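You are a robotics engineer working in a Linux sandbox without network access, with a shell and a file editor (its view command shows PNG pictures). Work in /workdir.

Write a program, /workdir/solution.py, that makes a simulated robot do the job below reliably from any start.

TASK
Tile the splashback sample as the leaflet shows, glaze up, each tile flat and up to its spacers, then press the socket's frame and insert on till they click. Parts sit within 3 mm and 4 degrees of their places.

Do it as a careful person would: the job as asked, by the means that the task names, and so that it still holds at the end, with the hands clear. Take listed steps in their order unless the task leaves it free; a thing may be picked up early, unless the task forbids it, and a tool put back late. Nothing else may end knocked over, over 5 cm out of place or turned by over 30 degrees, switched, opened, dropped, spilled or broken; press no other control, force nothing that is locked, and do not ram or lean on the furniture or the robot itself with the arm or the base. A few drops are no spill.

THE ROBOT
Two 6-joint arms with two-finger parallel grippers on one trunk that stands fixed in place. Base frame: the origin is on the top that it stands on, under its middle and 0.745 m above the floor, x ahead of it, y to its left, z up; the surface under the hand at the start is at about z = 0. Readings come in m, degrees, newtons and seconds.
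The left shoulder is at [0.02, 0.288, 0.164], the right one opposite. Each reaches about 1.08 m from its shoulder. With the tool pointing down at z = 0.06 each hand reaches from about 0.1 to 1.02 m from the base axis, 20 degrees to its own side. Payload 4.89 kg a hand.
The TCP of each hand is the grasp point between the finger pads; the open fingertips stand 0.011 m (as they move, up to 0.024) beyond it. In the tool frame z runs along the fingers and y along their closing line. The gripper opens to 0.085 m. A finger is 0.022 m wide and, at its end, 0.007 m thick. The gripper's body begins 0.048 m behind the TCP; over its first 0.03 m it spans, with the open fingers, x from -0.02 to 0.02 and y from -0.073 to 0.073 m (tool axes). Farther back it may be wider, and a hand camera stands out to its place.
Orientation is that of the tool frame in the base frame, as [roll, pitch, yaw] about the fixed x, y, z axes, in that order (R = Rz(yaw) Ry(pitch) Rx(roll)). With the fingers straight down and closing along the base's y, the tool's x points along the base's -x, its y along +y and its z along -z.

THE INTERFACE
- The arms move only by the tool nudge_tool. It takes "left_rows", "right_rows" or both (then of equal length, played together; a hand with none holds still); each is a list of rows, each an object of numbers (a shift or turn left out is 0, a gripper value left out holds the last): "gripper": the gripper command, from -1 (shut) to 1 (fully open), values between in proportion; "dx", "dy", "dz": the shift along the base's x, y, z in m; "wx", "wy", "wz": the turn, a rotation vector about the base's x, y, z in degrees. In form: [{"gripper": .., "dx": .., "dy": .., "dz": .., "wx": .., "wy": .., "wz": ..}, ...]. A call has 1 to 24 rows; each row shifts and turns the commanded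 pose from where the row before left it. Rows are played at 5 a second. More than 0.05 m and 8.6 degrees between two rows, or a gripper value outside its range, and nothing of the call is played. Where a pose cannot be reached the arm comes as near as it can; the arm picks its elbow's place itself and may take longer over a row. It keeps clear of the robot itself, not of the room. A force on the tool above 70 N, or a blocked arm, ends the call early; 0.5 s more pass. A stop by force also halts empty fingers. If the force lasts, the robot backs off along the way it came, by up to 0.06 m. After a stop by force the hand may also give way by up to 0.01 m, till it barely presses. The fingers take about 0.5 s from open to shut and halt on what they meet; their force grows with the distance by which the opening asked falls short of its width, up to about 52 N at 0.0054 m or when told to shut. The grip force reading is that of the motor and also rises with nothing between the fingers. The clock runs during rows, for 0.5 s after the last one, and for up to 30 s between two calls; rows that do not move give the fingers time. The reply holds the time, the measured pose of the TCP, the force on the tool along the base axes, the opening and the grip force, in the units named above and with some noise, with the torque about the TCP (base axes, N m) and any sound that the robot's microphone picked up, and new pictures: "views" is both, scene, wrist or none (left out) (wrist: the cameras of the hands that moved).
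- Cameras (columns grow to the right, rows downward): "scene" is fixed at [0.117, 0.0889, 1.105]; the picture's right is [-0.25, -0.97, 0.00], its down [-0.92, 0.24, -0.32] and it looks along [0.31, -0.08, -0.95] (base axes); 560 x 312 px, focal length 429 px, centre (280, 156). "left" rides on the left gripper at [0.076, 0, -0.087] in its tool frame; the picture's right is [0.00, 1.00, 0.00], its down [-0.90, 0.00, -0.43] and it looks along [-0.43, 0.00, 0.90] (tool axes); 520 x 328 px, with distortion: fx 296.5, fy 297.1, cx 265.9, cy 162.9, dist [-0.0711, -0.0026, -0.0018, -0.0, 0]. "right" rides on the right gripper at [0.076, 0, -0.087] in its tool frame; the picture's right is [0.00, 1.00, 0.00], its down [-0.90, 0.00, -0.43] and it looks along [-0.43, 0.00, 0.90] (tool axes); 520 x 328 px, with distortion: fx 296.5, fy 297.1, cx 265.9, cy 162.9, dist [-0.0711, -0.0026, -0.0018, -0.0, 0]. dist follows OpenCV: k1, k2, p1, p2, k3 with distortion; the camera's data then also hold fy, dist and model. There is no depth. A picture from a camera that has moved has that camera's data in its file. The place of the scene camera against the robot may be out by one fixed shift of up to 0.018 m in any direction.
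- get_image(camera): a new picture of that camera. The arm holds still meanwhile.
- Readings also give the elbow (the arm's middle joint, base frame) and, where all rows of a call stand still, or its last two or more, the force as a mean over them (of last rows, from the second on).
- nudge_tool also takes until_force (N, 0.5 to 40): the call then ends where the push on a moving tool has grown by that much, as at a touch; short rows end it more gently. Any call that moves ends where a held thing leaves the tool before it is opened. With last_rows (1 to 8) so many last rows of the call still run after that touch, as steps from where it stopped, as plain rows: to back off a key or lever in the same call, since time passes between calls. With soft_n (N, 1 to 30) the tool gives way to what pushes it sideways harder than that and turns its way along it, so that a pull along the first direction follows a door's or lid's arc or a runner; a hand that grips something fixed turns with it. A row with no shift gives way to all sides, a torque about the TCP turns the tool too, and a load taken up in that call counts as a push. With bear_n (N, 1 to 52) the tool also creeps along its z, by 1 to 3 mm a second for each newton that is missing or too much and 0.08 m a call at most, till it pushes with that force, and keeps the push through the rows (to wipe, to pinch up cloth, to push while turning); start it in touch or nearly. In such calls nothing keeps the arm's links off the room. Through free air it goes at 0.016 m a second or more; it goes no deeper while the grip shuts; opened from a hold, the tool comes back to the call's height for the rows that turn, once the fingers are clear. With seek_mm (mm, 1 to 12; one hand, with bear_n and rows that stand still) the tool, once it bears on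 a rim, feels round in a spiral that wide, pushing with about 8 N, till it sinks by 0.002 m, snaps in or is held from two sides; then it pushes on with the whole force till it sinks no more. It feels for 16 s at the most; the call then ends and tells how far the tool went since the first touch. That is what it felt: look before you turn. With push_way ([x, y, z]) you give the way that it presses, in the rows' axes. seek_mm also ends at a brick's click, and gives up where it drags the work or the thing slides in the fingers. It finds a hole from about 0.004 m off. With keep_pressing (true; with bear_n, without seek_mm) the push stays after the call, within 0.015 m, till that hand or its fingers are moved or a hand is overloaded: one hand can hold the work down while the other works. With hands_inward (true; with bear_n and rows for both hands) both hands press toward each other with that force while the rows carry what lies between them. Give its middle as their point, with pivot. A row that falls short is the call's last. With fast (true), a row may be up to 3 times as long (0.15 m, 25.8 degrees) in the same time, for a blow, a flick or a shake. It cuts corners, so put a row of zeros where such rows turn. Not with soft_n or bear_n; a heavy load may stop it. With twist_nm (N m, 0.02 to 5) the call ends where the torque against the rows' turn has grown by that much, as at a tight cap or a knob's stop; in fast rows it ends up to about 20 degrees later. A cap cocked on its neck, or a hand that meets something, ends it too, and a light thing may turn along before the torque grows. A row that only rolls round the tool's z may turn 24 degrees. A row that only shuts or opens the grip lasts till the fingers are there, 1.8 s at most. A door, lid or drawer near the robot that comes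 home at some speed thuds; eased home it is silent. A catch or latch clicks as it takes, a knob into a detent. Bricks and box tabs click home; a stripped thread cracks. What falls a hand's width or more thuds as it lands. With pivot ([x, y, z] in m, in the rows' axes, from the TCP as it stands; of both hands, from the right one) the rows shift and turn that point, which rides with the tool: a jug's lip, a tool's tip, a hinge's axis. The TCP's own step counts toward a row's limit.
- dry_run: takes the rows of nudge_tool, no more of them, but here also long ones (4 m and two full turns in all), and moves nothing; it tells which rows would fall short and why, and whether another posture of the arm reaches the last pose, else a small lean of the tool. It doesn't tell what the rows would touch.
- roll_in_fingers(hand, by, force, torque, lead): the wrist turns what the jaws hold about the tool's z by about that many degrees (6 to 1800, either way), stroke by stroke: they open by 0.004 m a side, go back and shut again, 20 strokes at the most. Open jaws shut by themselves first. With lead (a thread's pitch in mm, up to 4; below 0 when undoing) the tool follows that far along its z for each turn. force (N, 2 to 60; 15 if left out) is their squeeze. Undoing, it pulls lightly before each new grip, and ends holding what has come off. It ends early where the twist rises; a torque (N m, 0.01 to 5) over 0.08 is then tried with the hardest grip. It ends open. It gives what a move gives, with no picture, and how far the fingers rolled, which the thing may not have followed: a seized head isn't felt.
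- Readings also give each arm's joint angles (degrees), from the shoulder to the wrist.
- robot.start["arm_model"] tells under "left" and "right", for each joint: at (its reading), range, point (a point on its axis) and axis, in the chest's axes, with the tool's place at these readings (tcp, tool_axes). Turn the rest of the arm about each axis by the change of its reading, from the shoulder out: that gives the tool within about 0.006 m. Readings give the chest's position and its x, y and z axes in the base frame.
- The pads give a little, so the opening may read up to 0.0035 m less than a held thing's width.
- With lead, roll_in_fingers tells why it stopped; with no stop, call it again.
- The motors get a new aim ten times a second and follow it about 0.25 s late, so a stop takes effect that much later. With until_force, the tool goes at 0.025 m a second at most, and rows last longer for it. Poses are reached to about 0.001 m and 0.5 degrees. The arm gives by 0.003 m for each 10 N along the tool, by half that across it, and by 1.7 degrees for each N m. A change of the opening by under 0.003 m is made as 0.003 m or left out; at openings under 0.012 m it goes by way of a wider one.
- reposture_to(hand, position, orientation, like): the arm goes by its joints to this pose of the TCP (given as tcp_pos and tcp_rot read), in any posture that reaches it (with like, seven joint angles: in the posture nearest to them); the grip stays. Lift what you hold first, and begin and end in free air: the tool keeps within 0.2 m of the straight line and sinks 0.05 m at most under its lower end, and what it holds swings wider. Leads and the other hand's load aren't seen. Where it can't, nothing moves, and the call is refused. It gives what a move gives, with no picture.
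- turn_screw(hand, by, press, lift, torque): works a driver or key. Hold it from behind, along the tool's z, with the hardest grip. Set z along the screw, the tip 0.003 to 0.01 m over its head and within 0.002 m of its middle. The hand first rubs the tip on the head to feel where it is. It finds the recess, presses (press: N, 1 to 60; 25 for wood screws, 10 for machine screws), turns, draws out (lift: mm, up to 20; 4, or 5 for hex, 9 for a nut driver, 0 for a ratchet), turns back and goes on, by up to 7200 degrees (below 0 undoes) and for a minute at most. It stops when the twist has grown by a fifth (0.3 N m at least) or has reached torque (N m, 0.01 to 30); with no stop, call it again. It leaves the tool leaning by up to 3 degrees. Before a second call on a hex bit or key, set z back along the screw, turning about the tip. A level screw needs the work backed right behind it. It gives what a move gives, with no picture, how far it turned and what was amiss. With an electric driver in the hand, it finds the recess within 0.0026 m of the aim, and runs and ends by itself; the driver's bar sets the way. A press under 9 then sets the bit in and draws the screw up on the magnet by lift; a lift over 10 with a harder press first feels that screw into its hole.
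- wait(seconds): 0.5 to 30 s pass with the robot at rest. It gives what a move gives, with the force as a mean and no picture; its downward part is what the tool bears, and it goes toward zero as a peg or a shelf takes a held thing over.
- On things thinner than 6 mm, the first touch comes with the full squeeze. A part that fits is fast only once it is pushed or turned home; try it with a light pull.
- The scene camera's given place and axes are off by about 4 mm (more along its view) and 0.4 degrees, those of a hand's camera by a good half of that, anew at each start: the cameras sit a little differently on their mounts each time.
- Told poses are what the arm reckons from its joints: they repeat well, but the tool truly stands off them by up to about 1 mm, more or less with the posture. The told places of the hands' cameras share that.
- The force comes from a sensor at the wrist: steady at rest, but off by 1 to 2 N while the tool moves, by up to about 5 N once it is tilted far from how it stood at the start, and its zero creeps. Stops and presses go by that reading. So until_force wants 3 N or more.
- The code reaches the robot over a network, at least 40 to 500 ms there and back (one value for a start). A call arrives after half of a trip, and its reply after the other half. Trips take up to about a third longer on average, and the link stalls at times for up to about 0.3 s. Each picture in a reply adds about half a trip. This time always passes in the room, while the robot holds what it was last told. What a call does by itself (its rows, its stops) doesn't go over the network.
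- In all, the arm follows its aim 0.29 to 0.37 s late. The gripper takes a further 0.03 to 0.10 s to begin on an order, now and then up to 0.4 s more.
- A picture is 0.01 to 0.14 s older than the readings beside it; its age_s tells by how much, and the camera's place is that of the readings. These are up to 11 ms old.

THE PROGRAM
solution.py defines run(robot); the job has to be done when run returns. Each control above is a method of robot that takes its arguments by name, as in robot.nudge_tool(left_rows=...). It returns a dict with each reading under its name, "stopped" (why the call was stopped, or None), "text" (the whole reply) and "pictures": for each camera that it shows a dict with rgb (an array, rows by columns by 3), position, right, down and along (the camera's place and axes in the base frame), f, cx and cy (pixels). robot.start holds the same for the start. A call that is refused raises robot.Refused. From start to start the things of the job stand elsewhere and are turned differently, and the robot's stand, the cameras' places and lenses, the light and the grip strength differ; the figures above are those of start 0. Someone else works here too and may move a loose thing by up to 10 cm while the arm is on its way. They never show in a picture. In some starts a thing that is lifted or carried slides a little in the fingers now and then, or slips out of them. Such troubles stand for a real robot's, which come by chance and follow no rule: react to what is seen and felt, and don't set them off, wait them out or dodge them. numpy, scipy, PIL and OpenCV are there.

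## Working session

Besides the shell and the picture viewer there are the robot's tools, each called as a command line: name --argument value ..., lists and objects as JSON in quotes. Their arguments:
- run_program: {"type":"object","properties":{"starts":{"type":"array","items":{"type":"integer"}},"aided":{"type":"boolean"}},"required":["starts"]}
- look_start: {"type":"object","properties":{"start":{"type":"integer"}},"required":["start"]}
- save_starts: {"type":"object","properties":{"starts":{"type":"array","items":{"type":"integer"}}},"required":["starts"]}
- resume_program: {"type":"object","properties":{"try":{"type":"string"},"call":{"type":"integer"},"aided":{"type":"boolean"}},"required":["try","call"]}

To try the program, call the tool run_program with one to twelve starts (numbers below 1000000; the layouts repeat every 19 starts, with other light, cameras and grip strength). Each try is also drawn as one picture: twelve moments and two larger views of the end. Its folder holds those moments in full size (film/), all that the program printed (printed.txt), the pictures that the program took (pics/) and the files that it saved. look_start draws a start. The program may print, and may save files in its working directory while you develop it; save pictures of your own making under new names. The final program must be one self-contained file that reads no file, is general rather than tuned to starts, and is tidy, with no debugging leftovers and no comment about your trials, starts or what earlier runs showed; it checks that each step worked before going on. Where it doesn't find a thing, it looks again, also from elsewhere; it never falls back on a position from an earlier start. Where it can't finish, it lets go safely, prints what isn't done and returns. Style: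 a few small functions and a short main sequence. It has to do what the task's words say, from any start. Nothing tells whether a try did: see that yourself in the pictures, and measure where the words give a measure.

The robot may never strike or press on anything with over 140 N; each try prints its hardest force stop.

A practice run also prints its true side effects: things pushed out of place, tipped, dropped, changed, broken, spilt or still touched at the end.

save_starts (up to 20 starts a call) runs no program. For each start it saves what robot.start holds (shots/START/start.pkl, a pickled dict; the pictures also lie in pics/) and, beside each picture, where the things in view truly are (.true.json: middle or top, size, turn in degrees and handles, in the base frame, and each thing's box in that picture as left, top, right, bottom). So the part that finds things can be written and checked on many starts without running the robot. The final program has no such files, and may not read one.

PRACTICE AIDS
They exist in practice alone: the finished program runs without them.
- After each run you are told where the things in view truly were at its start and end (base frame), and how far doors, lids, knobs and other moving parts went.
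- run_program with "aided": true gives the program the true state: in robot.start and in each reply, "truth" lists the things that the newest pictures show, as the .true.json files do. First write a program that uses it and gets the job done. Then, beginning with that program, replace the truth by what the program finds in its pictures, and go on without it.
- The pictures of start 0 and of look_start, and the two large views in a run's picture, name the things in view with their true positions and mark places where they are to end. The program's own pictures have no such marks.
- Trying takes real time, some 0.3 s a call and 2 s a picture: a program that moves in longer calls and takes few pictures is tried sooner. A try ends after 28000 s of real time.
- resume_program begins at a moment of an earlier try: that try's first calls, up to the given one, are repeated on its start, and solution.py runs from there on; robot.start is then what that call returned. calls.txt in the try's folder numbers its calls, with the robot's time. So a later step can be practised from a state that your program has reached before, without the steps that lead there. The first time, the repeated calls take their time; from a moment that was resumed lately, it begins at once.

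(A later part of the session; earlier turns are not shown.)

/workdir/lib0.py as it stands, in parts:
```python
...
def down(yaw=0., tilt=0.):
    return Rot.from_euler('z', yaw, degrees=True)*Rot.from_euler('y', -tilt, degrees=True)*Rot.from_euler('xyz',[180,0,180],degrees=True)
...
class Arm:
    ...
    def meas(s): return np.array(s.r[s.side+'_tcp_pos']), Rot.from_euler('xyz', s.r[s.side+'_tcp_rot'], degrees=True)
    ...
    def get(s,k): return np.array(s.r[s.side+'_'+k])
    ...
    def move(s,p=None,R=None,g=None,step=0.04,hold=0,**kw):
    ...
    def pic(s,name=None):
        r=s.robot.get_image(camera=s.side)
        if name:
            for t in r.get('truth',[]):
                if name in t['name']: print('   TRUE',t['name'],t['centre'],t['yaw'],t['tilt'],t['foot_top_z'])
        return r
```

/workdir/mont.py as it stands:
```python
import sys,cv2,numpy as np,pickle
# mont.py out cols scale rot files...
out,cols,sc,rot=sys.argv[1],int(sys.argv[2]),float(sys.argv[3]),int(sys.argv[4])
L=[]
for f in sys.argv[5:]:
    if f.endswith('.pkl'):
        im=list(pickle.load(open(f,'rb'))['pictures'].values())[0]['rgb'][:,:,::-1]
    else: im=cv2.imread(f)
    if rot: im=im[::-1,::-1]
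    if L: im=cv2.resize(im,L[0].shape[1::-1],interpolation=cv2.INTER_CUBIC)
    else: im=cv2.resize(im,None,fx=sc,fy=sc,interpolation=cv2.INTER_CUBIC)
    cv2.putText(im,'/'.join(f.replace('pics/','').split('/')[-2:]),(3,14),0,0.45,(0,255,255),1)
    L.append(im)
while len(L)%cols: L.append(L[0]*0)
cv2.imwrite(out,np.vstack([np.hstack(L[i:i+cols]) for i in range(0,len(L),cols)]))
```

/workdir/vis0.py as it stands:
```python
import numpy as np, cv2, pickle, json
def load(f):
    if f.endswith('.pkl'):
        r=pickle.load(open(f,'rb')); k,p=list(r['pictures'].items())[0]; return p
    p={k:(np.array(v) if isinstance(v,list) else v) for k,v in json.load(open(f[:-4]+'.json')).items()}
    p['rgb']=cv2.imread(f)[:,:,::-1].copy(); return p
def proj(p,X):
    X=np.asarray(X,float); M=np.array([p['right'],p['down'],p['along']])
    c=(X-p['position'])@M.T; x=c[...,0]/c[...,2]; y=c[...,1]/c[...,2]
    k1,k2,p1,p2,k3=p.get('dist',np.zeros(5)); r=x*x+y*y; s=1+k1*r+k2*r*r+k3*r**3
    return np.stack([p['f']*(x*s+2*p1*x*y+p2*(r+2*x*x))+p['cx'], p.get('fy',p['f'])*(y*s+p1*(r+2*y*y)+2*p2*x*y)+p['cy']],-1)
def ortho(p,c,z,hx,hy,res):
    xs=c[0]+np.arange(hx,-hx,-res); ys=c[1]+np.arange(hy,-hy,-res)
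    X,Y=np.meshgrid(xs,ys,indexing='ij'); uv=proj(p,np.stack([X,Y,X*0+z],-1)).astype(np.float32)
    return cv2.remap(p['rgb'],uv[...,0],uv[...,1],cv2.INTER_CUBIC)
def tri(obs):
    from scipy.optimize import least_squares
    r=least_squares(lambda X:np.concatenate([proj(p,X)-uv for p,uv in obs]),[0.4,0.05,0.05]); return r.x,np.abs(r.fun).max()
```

```bash
cd /workdir; python3 -c "
from vis0 import *
from scipy.spatial.transform import Rotation as Rot
L=[]
for i in (1,16):
    d=pickle.load(open(f'shots/{i}/start.pkl','rb')); p=d['pictures']['left']
    R=Rot.from_euler('xyz',d['left_tcp_rot'],degrees=True); t=np.array(d['left_tcp_pos'])
    print(R.inv().apply(p['position']-t),R.inv().apply([p['right'],p['down'],p['along']]))
    S=3.6
    im=cv2.resize(p['rgb'],None,fx=S,fy=S,interpolation=cv2.INTER_CUBIC); im=(255*(im/255.)**0.6).astype(np.uint8)
    for s in (-1,1):
        X=np.array([[-.011,s*.04265,-.0265],[-.011,s*.04265,.011],[.011,s*.04265,.011],[.011,s*.04265,-.0265],[.011,s*.04965,-.0265],[.011,s*.04965,.011]])
        uv=(proj(p,R.apply(X)+t)+.5)*S-.5
        cv2.polylines(im,[np.int32(uv*16)],False,(255,0,0),1,cv2.LINE_AA,4)
    L.append(im[int(195*S):])
cv2.imwrite('v/a.png',np.vstack(L)[:,:,::-1])
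A=[]
for i in range(20):
  d=pickle.load(open(f'shots/{i}/start.pkl','rb'))
  for h in ('left','right'):
    p=d['pictures'][h];R=Rot.from_euler('xyz',d[h+'_tcp_rot'],degrees=True); t=np.array(d[h+'_tcp_pos'])
    A.append(np.r_[R.inv().apply(p['position']-t),R.inv().apply(p['along']),R.inv().apply(p['right'])])
print(np.mean(A,0).round(5),np.std(A,0).round(5))
"; R=runs/004_start0/pics; python3 mont.py v/b.png 3 1.2 1 $R/041_left.png $R/050_left.png $R/054_left.png $R/079_left.png $R/091_left.png $R/110_left.png
```

```text
[ 7.5500000e-02 -1.9912757e-17 -8.7100000e-02] [[ 3.000e-04  1.000e+00  6.000e-04]
 [-9.020e-01  6.000e-04 -4.318e-01]
 [-4.318e-01 -4.000e-04  9.020e-01]]
[ 0.07589954 -0.00033247 -0.0876    ] [[ 1.54532867e-03  9.99998826e-01 -1.22464536e-16]
 [-9.02898799e-01  1.47585713e-03 -4.29900000e-01]
 [-4.29899520e-01  6.50316817e-04  9.02900000e-01]]
[ 7.5760e-02  3.0000e-05 -8.6960e-02 -4.3020e-01  8.0000e-05  9.0274e-01
 -4.7000e-04  1.0000e+00 -3.1000e-04] [0.00026 0.00021 0.00045 0.00104 0.00085 0.00049 0.0012  0.      0.0008 ]
```

View /workdir/v/a.png

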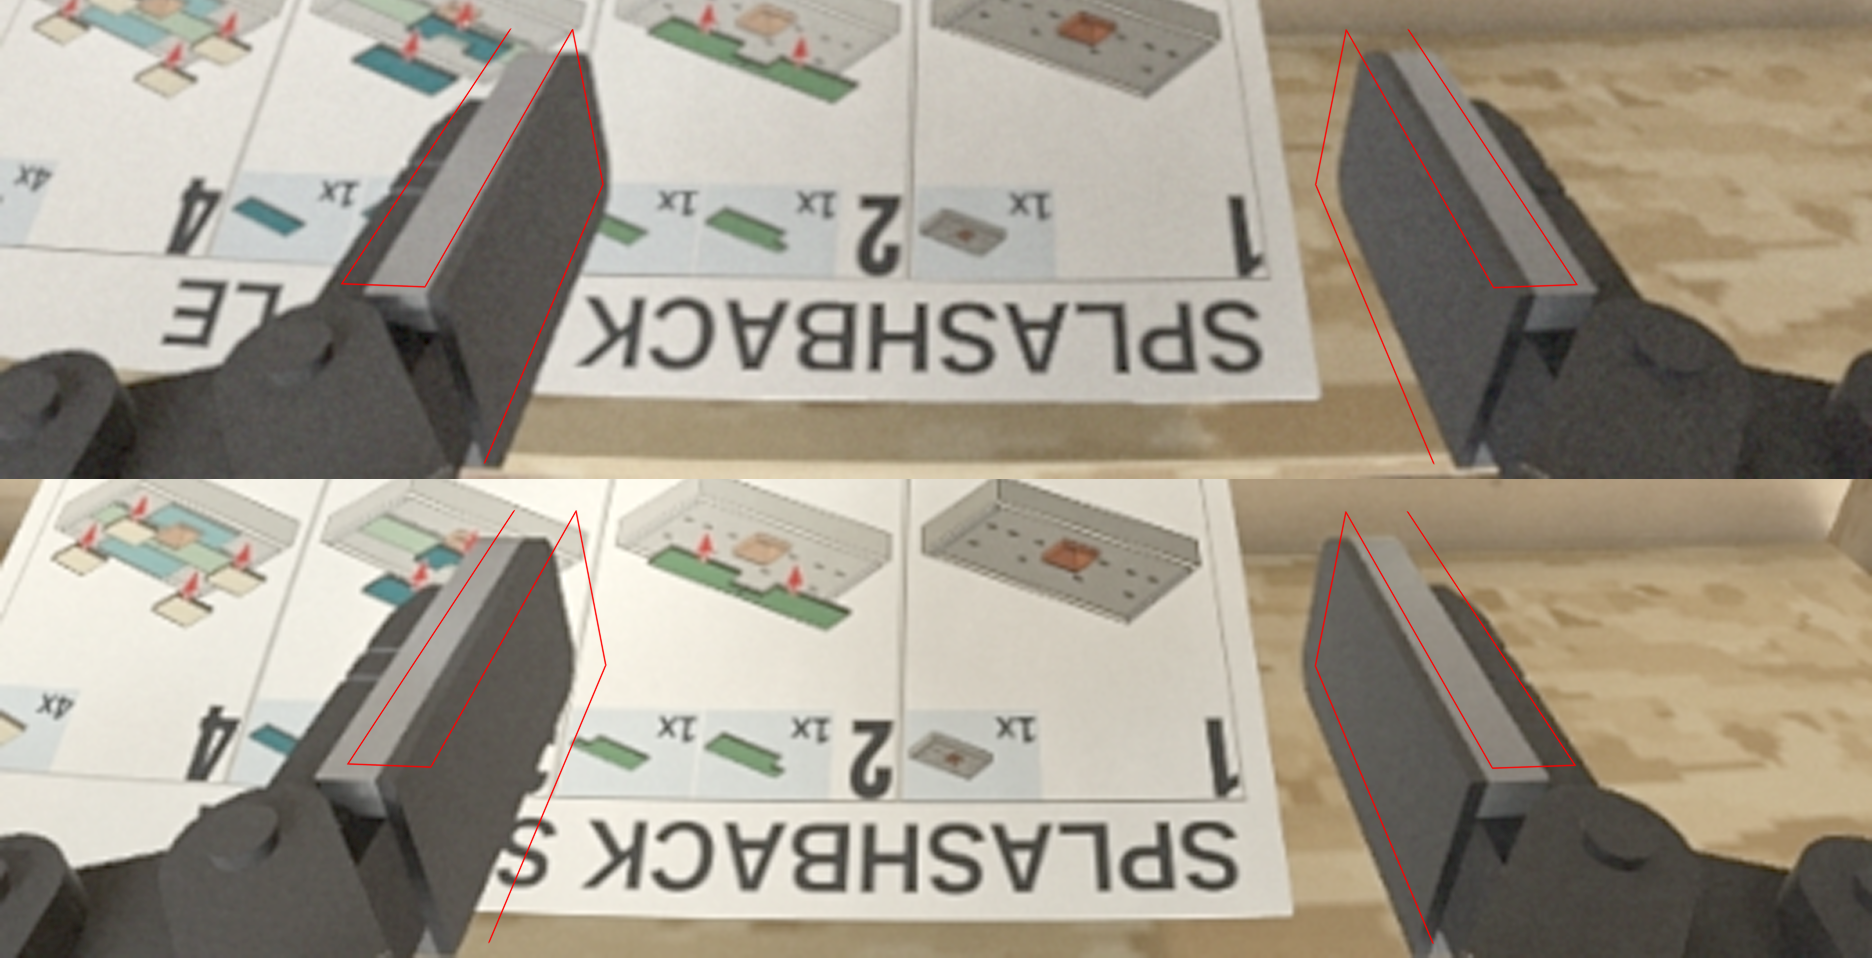

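View /workdir/v/b.png

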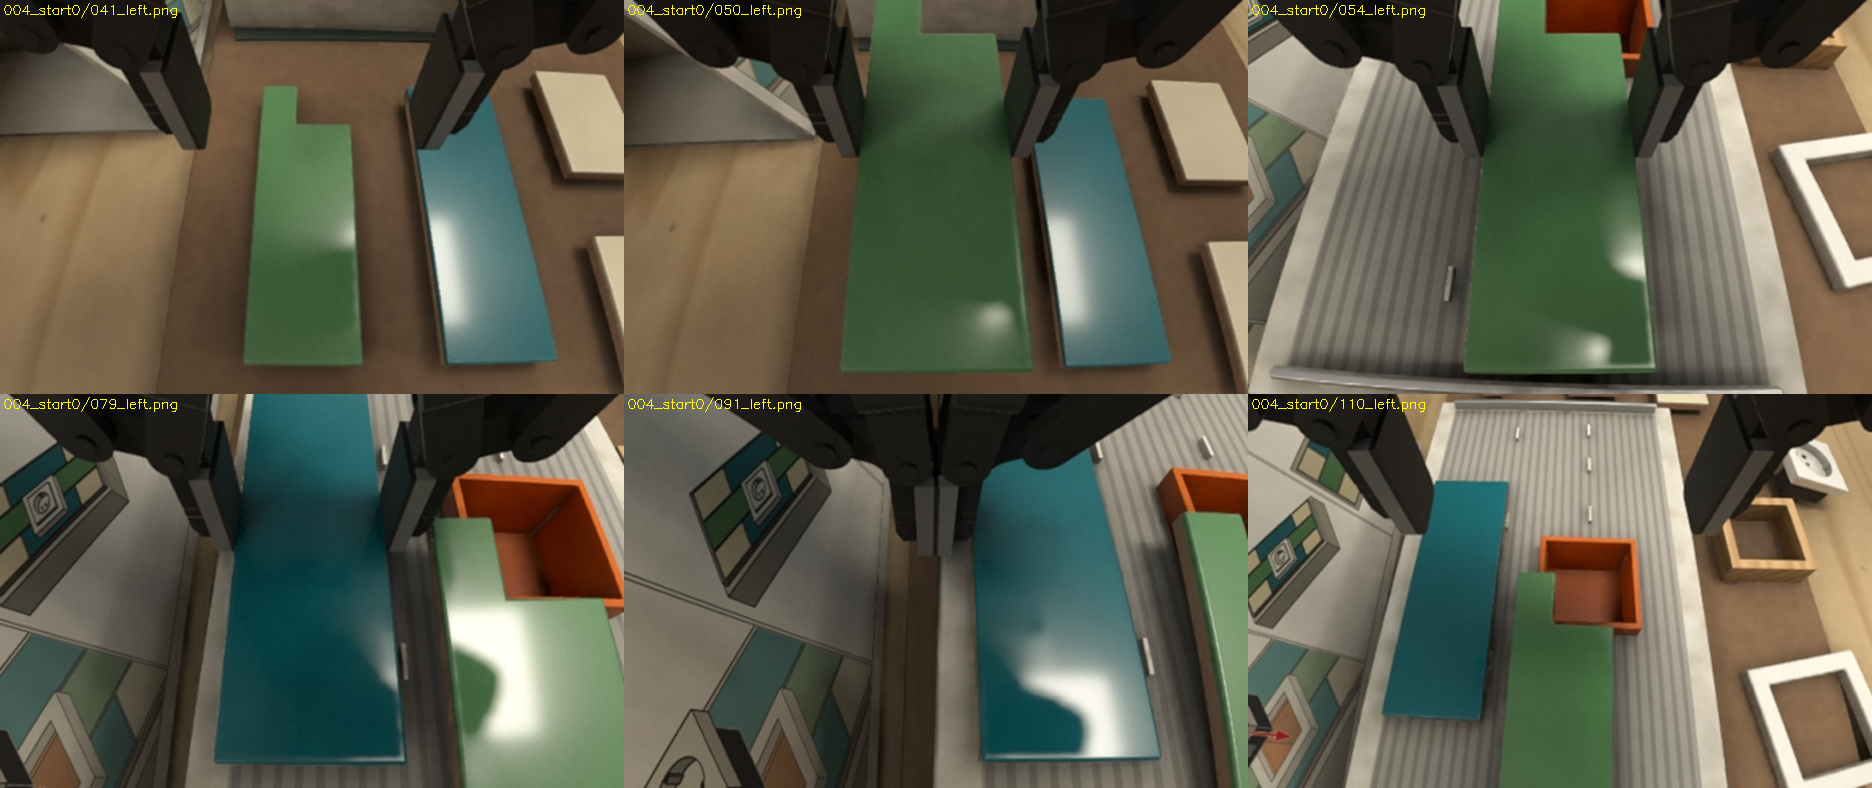

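```bash
cd /workdir; cat lib0.py > solution.py; cat >> solution.py <<'EOF'
def row(a,b,Ra,Rb):
    return dict(zip(('dx','dy','dz','wx','wy','wz'),map(float,np.r_[np.array(b)-a,(Rb*Ra.inv()).as_rotvec(degrees=True)])))
def run(robot):
    L=Arm(robot,'left'); R=Arm(robot,'right')
    T={t['name']:t for t in robot.start['truth']}
    def save(A,n):
        r=A.pic(); r['tcp']=A.meas(); r['gap']=A.get('finger_gap'); r['all']=robot.start['truth']; pickle.dump(r,open(n+'.pkl','wb'))
    def reach(A,first=[1]):
        for n in ('socket frame','socket insert'):
            c=np.array(T[n]['centre']); c[2]+=0.01 if 'frame' in n else 0.025
            out=[]
            for k in range(4):
                yaw=(T[n]['yaw']+90*k+180)%360-180
                up=np.r_[c[:2],0.16]
                r=robot.dry_run(**{A.side+'_rows':[row(A.p,up,A.R,down(yaw)),row(up,c,down(yaw),down(yaw))]})
                if first: print(r); first.clear()
                print('REACH',A.side,n,c[:2],yaw,r['text'].replace('\n','|')[:230])
    L.move([0.33,0.12,0.33],down(-90,-15),hold=1); save(L,'ovLM')
    L.move([0.38,0.38,0.33],down(-90,-15),hold=1); save(L,'ovL')
    L.move([0.45,0.27,0.33],down(-90,0)); print(L.r['left_joint angles'])
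    R.move([0.38,-0.34,0.33],down(90,-15),hold=1); save(R,'ovR')
    R.move([0.30,-0.08,0.33],down(90,-15),hold=1); save(R,'ovRM')
    R.move([0.35,-0.1,0.25],down(90,0))
    reach(R)
    R.move([0.45,-0.27,0.33],down(90,0))
    L.move([0.35,0.1,0.25],down(-90,0))
    reach(L)
EOF
python3 mont.py v/a.png 2 1.7 0 shots/5/pics/000_scene.png shots/11/pics/000_scene.png shots/4/pics/000_scene.png shots/17/pics/000_scene.png
```

```text
(no output)
```

run_program --starts '[4,17]' --aided true

```text
start 4: the program ran to its end; ended at 21 s after 28 calls; force stops 0; side effects: none; picture: runs/006_start4/film.png
truly, at the start (base frame, m): sample wall block middle [0.428, 0.06, 0.04], turned -90.0 degrees; left corner cut tile middle [0.475, 0.365, 0.02], turned -90.0 degrees; right corner cut tile middle [0.475, -0.245, 0.02], turned -90.0 degrees; whole tile middle [0.39, 0.365, 0.02], turned -90.0 degrees; notched tile middle [0.39, -0.245, 0.02], turned -90.0 degrees; half tile middle [0.305, 0.42, 0.02], turned -90.0 degrees; half tile middle [0.305, 0.31, 0.02], turned -90.0 degrees; half tile middle [0.305, -0.19, 0.02], turned -90.0 degrees; half tile middle [0.305, -0.3, 0.02], turned -90.0 degrees; socket frame middle [0.168, 0.293, 0.005], turned -64.0 degrees; socket insert middle [0.25, -0.084, 0.024], turned -140.0 degrees; splashback leaflet middle [0.643, 0.06, 0.133], turned -90.0 degrees; tiling kit board middle [0.385, 0.06, 0.016], turned -90.0 degrees
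truly, at the end (base frame, m): sample wall block middle [0.428, 0.06, 0.04], turned -90.0 degrees; left corner cut tile middle [0.475, 0.365, 0.02], turned -90.0 degrees; right corner cut tile middle [0.475, -0.245, 0.02], turned -90.0 degrees; whole tile middle [0.39, 0.365, 0.02], turned -90.0 degrees; notched tile middle [0.39, -0.245, 0.02], turned -90.0 degrees; half tile middle [0.305, 0.42, 0.02], turned -90.0 degrees; half tile middle [0.305, 0.31, 0.02], turned -90.0 degrees; half tile middle [0.305, -0.19, 0.02], turned -90.0 degrees; half tile middle [0.305, -0.3, 0.02], turned -90.0 degrees; socket frame middle [0.168, 0.293, 0.005], turned -64.0 degrees; socket insert middle [0.25, -0.084, 0.024], turned -140.0 degrees; tiling kit board middle [0.385, 0.06, 0.016], turned -90.0 degrees; splashback leaflet middle [0.643, 0.06, 0.133], turned -90.0 degrees
028 m and 4.0 degrees; no clear posture reaches the last pose from here; it does with the tool turned by [10.0, 28.0, 0.0] degrees about th
REACH right socket frame [0.168 0.293] 116.0 right hand would fall short: row 1, 2 (row 1: the arm would meet the other arm; short by 0.043 m and 3.0 degrees; no clear posture reaches the last pose from here; it does with the tool turned by [-13.0, 27.0, 0.0] degrees about t
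REACH right socket frame [0.168 0.293] -154.0 right hand would fall short: row 2 (row 2: the arm would meet the other arm; short by 0.146 m and 1.0 degrees; no clear posture reaches the last pose from here; it does with the tool turned by [5.0, 14.0, 0.0] degrees about the ba
REACH right socket insert [ 0.25  -0.084] -140.0 right hand would fall short: row 1, 2 (row 1: joint 6 at its end (1 is at the shoulder); short by 0.004 m and 5.0 degrees; another posture of the arm reaches the last pose)
REACH right socket insert [ 0.25  -0.084] -50.0 every row is in reach
REACH right socket insert [ 0.25  -0.084] 40.0 every row is in reach
REACH right socket insert [ 0.25  -0.084] 130.0 every row is in reach
REACH left socket frame [0.168 0.293] -64.0 left hand would fall short: row 1, 2 (row 1: the arm would meet the robot's body; short by 0.032 m and 3.0 degrees; no clear posture reaches the last pose from here; it does with the tool turned by [14.0, -5.0, 0.0] degrees about 
REACH left socket frame [0.168 0.293] 26.0 left hand would fall short: row 1, 2 (row 1: the arm would meet the robot's body; short by 0.007 m and 3.0 degrees; no clear posture reaches the last pose from here; it does with the tool turned by [10.0, 28.0, 0.0] degrees about 
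REACH left socket frame [0.168 0.293] 116.0 left hand would fall short: row 1, 2 (row 1: joint 6 at its end (1 is at the shoulder); short by 0.093 m and 51.0 degrees; no clear posture reaches the last pose from here; it does with the tool turned by [14.0, -5.0, 0.0] degrees
REACH left socket frame [0.168 0.293] -154.0 left hand would fall short: row 1, 2 (row 1: the arm would meet the robot's body; short by 0.01 m and 2.0 degrees; no clear posture reaches the last pose from here; it does with the tool turned by [13.0, 7.0, 0.0] degrees about th
REACH left socket insert [ 0.25  -0.084] -140.0 every row is in reach
REACH left socket insert [ 0.25  -0.084] -50.0 every row is in reach
REACH left socket insert [ 0.25  -0.084] 40.0 every row is in reach
REACH left socket insert [ 0.25  -0.084] 130.0 every row is in reach

start 17: the program ran to its end; ended at 27 s after 28 calls; force stops 0; side effects: none; picture: runs/006_start17/film.png
truly, at the start (base frame, m): sample wall block middle [0.428, 0.11, 0.04], turned -90.0 degrees; left corner cut tile middle [0.475, 0.415, 0.02], turned -90.0 degrees; right corner cut tile middle [0.475, -0.195, 0.02], turned -90.0 degrees; whole tile middle [0.39, 0.415, 0.02], turned -90.0 degrees; notched tile middle [0.39, -0.195, 0.02], turned -90.0 degrees; half tile middle [0.305, 0.47, 0.02], turned -90.0 degrees; half tile middle [0.305, 0.36, 0.02], turned -90.0 degrees; half tile middle [0.305, -0.14, 0.02], turned -90.0 degrees; half tile middle [0.305, -0.25, 0.02], turned -90.0 degrees; socket frame middle [0.117, 0.005, 0.005], turned -100.0 degrees; socket insert middle [0.25, 0.182, 0.024], turned -29.0 degrees; splashback leaflet middle [0.653, 0.085, 0.133], turned -90.0 degrees; tiling kit board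 middle [0.385, 0.11, 0.016], turned -90.0 degrees
truly, at the end (base frame, m): sample wall block middle [0.428, 0.11, 0.04], turned -90.0 degrees; left corner cut tile middle [0.475, 0.415, 0.02], turned -90.0 degrees; right corner cut tile middle [0.475, -0.195, 0.02], turned -90.0 degrees; whole tile middle [0.39, 0.415, 0.02], turned -90.0 degrees; notched tile middle [0.39, -0.195, 0.02], turned -90.0 degrees; half tile middle [0.305, 0.47, 0.02], turned -90.0 degrees; half tile middle [0.305, 0.36, 0.02], turned -90.0 degrees; half tile middle [0.305, -0.14, 0.02], turned -90.0 degrees; half tile middle [0.305, -0.25, 0.02], turned -90.0 degrees; socket frame middle [0.117, 0.005, 0.005], turned -100.0 degrees; socket insert middle [0.25, 0.182, 0.024], turned -29.0 degrees; tiling kit board middle [0.385, 0.11, 0.016], turned -90.0 degrees; splashback leaflet middle [0.653, 0.085, 0.133], turned -90.0 degrees
 0.31, 0.031], 'yaw': -90.0, 'tilt': 0, 'foot_top_z': [0.0, 0.031]}, {'name': 'splashback leaflet', 'centre': [0.653, 0.085, 0.133], 'size': [0.42, 0.193, 0.265], 'yaw': -90.0, 'tilt': 0, 'foot_top_z': [0.0, 0.265]}], 'pictures': {}}
REACH right socket frame [0.117 0.005] -100.0 right hand would fall short: row 1, 2 (row 1: joint 6 at its end (1 is at the shoulder); short by 0.039 m and 26.0 degrees; no clear posture reaches the last pose from here; it does with the tool turned by [3.0, 15.0, 0.0] degrees
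REACH right socket frame [0.117 0.005] -10.0 every row is in reach
REACH right socket frame [0.117 0.005] 80.0 right hand would fall short: row 2 (row 2: the arm would meet the robot's body; short by 0.003 m and 0.0 degrees; no clear posture reaches the last pose from here; it does with the tool turned by [-15.0, 3.0, 0.0] degrees about th
REACH right socket frame [0.117 0.005] 170.0 every row is in reach
REACH right socket insert [0.25  0.182] -29.0 every row is in reach
REACH right socket insert [0.25  0.182] 61.0 every row is in reach
REACH right socket insert [0.25  0.182] 151.0 every row is in reach
REACH right socket insert [0.25  0.182] -119.0 right hand would fall short: row 1, 2 (row 1: joint 6 at its end (1 is at the shoulder); short by 0.011 m and 6.0 degrees; no clear posture reaches the last pose from here; it does with the tool turned by [7.0, 13.0, 0.0] degrees 
REACH left socket frame [0.117 0.005] -100.0 left hand would fall short: row 2 (row 2: the arm would meet the robot's body; short by 0.003 m and 0.0 degrees; no clear posture reaches the last pose from here; it does with the tool turned by [3.0, 15.0, 0.0] degrees about the 
REACH left socket frame [0.117 0.005] -10.0 every row is in reach
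REACH left socket frame [0.117 0.005] 80.0 left hand would fall short: row 2 (row 2: the arm would meet the robot's body; short by 0.003 m and 0.0 degrees; no clear posture reaches the last pose from here; it does with the tool turned by [-15.0, 3.0, 0.0] degrees about the
REACH left socket frame [0.117 0.005] 170.0 every row is in reach
REACH left socket insert [0.25  0.182] -29.0 every row is in reach
REACH left socket insert [0.25  0.182] 61.0 every row is in reach
REACH left socket insert [0.25  0.182] 151.0 left hand would fall short: row 1, 2 (row 1: joint 6 at its end (1 is at the shoulder); short by 0.01 m and 8.0 degrees; another posture of the arm reaches the last pose)
REACH left socket insert [0.25  0.182] -119.0 every row is in reach
```

```bash
cd /workdir; for R in $(ls -d runs/* | tail -2); do cat $R/printed.txt | tr -s ' ' | cut -c1-260; done
```

```text
[2.6, -13.0, 0.0, 103.9, 90.8, 90.4, -87.3]
{'stopped': None, 'text': 'right hand would fall short: row 1, 2 (row 1: joint 6 at its end (1 is at the shoulder); short by 0.039 m and 26.0 degrees; no clear posture reaches the last pose from here; it does with the tool turned by [3.0, 15.0, 0.0] degrees ab
REACH right socket frame [0.117 0.005] -100.0 right hand would fall short: row 1, 2 (row 1: joint 6 at its end (1 is at the shoulder); short by 0.039 m and 26.0 degrees; no clear posture reaches the last pose from here; it does with the tool turned by [3.0, 15
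REACH right socket frame [0.117 0.005] -10.0 every row is in reach
REACH right socket frame [0.117 0.005] 80.0 right hand would fall short: row 2 (row 2: the arm would meet the robot's body; short by 0.003 m and 0.0 degrees; no clear posture reaches the last pose from here; it does with the tool turned by [-15.0, 3.0, 0.0] de
REACH right socket frame [0.117 0.005] 170.0 every row is in reach
REACH right socket insert [0.25 0.182] -29.0 every row is in reach
REACH right socket insert [0.25 0.182] 61.0 every row is in reach
REACH right socket insert [0.25 0.182] 151.0 every row is in reach
REACH right socket insert [0.25 0.182] -119.0 right hand would fall short: row 1, 2 (row 1: joint 6 at its end (1 is at the shoulder); short by 0.011 m and 6.0 degrees; no clear posture reaches the last pose from here; it does with the tool turned by [7.0, 13.
REACH left socket frame [0.117 0.005] -100.0 left hand would fall short: row 2 (row 2: the arm would meet the robot's body; short by 0.003 m and 0.0 degrees; no clear posture reaches the last pose from here; it does with the tool turned by [3.0, 15.0, 0.0] deg
REACH left socket frame [0.117 0.005] -10.0 every row is in reach
REACH left socket frame [0.117 0.005] 80.0 left hand would fall short: row 2 (row 2: the arm would meet the robot's body; short by 0.003 m and 0.0 degrees; no clear posture reaches the last pose from here; it does with the tool turned by [-15.0, 3.0, 0.0] degr
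REACH left socket frame [0.117 0.005] 170.0 every row is in reach
REACH left socket insert [0.25 0.182] -29.0 every row is in reach
REACH left socket insert [0.25 0.182] 61.0 every row is in reach
REACH left socket insert [0.25 0.182] 151.0 left hand would fall short: row 1, 2 (row 1: joint 6 at its end (1 is at the shoulder); short by 0.01 m and 8.0 degrees; another posture of the arm reaches the last pose)
REACH left socket insert [0.25 0.182] -119.0 every row is in reach
[2.4, -13.1, 0.0, 103.9, 90.5, 90.0, -87.4]
{'stopped': None, 'text': 'right hand would fall short: row 1, 2 (row 1: the arm would meet the other arm; short by 0.029 m and 10.0 degrees; no clear posture reaches the last pose from here; it does with the tool turned by [-13.0, 27.0, 0.0] degrees about the
REACH right socket frame [0.168 0.293] -64.0 right hand would fall short: row 1, 2 (row 1: the arm would meet the other arm; short by 0.029 m and 10.0 degrees; no clear posture reaches the last pose from here; it does with the tool turned by [-13.0, 27.0, 0.0]
REACH right socket frame [0.168 0.293] 26.0 right hand would fall short: row 1, 2 (row 1: the arm would meet the other arm; short by 0.028 m and 4.0 degrees; no clear posture reaches the last pose from here; it does with the tool turned by [10.0, 28.0, 0.0] de
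REACH right socket frame [0.168 0.293] 116.0 right hand would fall short: row 1, 2 (row 1: the arm would meet the other arm; short by 0.043 m and 3.0 degrees; no clear posture reaches the last pose from here; it does with the tool turned by [-13.0, 27.0, 0.0] 
REACH right socket frame [0.168 0.293] -154.0 right hand would fall short: row 2 (row 2: the arm would meet the other arm; short by 0.146 m and 1.0 degrees; no clear posture reaches the last pose from here; it does with the tool turned by [5.0, 14.0, 0.0] degr
REACH right socket insert [ 0.25 -0.084] -140.0 right hand would fall short: row 1, 2 (row 1: joint 6 at its end (1 is at the shoulder); short by 0.004 m and 5.0 degrees; another posture of the arm reaches the last pose)
REACH right socket insert [ 0.25 -0.084] -50.0 every row is in reach
REACH right socket insert [ 0.25 -0.084] 40.0 every row is in reach
REACH right socket insert [ 0.25 -0.084] 130.0 every row is in reach
REACH left socket frame [0.168 0.293] -64.0 left hand would fall short: row 1, 2 (row 1: the arm would meet the robot's body; short by 0.032 m and 3.0 degrees; no clear posture reaches the last pose from here; it does with the tool turned by [14.0, -5.0, 0.0] 
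REACH left socket frame [0.168 0.293] 26.0 left hand would fall short: row 1, 2 (row 1: the arm would meet the robot's body; short by 0.007 m and 3.0 degrees; no clear posture reaches the last pose from here; it does with the tool turned by [10.0, 28.0, 0.0] d
REACH left socket frame [0.168 0.293] 116.0 left hand would fall short: row 1, 2 (row 1: joint 6 at its end (1 is at the shoulder); short by 0.093 m and 51.0 degrees; no clear posture reaches the last pose from here; it does with the tool turned by [14.0, -5.0
REACH left socket frame [0.168 0.293] -154.0 left hand would fall short: row 1, 2 (row 1: the arm would meet the robot's body; short by 0.01 m and 2.0 degrees; no clear posture reaches the last pose from here; it does with the tool turned by [13.0, 7.0, 0.0] d
REACH left socket insert [ 0.25 -0.084] -140.0 every row is in reach
REACH left socket insert [ 0.25 -0.084] -50.0 every row is in reach
REACH left socket insert [ 0.25 -0.084] 40.0 every row is in reach
REACH left socket insert [ 0.25 -0.084] 130.0 every row is in reach
```

View /workdir/v/a.png

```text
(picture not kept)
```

```bash
cd /workdir; cat lib0.py > solution.py; cat >> solution.py <<'EOF'
def row(a,b,Ra,Rb):
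    return dict(zip(('dx','dy','dz','wx','wy','wz'),map(float,np.r_[np.array(b)-a,(Rb*Ra.inv()).as_rotvec(degrees=True)])))
def run(robot):
    L=Arm(robot,'left'); R=Arm(robot,'right')
    T={t['name']:t for t in robot.start['truth']}
    log=open('log.txt','w')
    def save(A,n):
        r=A.pic(); r['tcp']=A.meas(); r['gap']=A.get('finger_gap'); r['all']=robot.start['truth']; pickle.dump(r,open(n+'.pkl','wb'))
    def reach(A,n):
        c=np.array(T[n]['centre']); c[2]+=0.01 if 'frame' in n else 0.025
        ok=[]
        for k in range(4):
            yaw=(T[n]['yaw']+90*k+180)%360-180
            up=np.r_[c[:2],0.14]
            r=robot.dry_run(**{A.side+'_rows':[row(A.p,up,A.R,down(yaw)),row(up,c,down(yaw),down(yaw))]})
            print(A.side,n,c[:2],yaw,r['text'].replace('hand would fall short','')[:90],file=log)
            if 'every row' in r['text']: ok.append(yaw)
        if ok:
            yaw=min(ok,key=abs)
            A.move(np.r_[c[:2],0.14],down(yaw),hold=1); save(A,n[7:]+'Hi')
            A.move(np.r_[c[:2],0.08],down(yaw),hold=1); save(A,n[7:]+'Lo')
            A.move(np.r_[c[:2],0.14])
    w=np.array(T['sample wall block']['centre'])
    L.move([0.33,0.12,0.33],down(-90,-15),hold=1); save(L,'ovLM')
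    L.move([w[0],w[1]+0.04,0.19],down(-90),hold=1); save(L,'wallL')
    L.move([0.38,0.38,0.33],down(-90,-15),hold=1); save(L,'ovL')
    L.move([0.45,0.4,0.33],down(-90,0))
    R.move([0.38,-0.34,0.33],down(90,-15),hold=1); save(R,'ovR')
    R.move([0.30,-0.08,0.33],down(90,-15),hold=1); save(R,'ovRM')
    R.move([w[0],w[1]-0.04,0.19],down(90),hold=1); save(R,'wallR')
    R.move([0.35,-0.1,0.2],down(45,0))
    L.move([0.39,0.02,0.66],down(-90,0)); print(L.r['left_joint angles'],L.r['left_tcp_pos'],file=log)
    reach(R,'socket frame')
    R.move([0.35,-0.1,0.2],down(45,0))
    reach(R,'socket insert')
    log.close()
EOF
```

```text
(no output)
```

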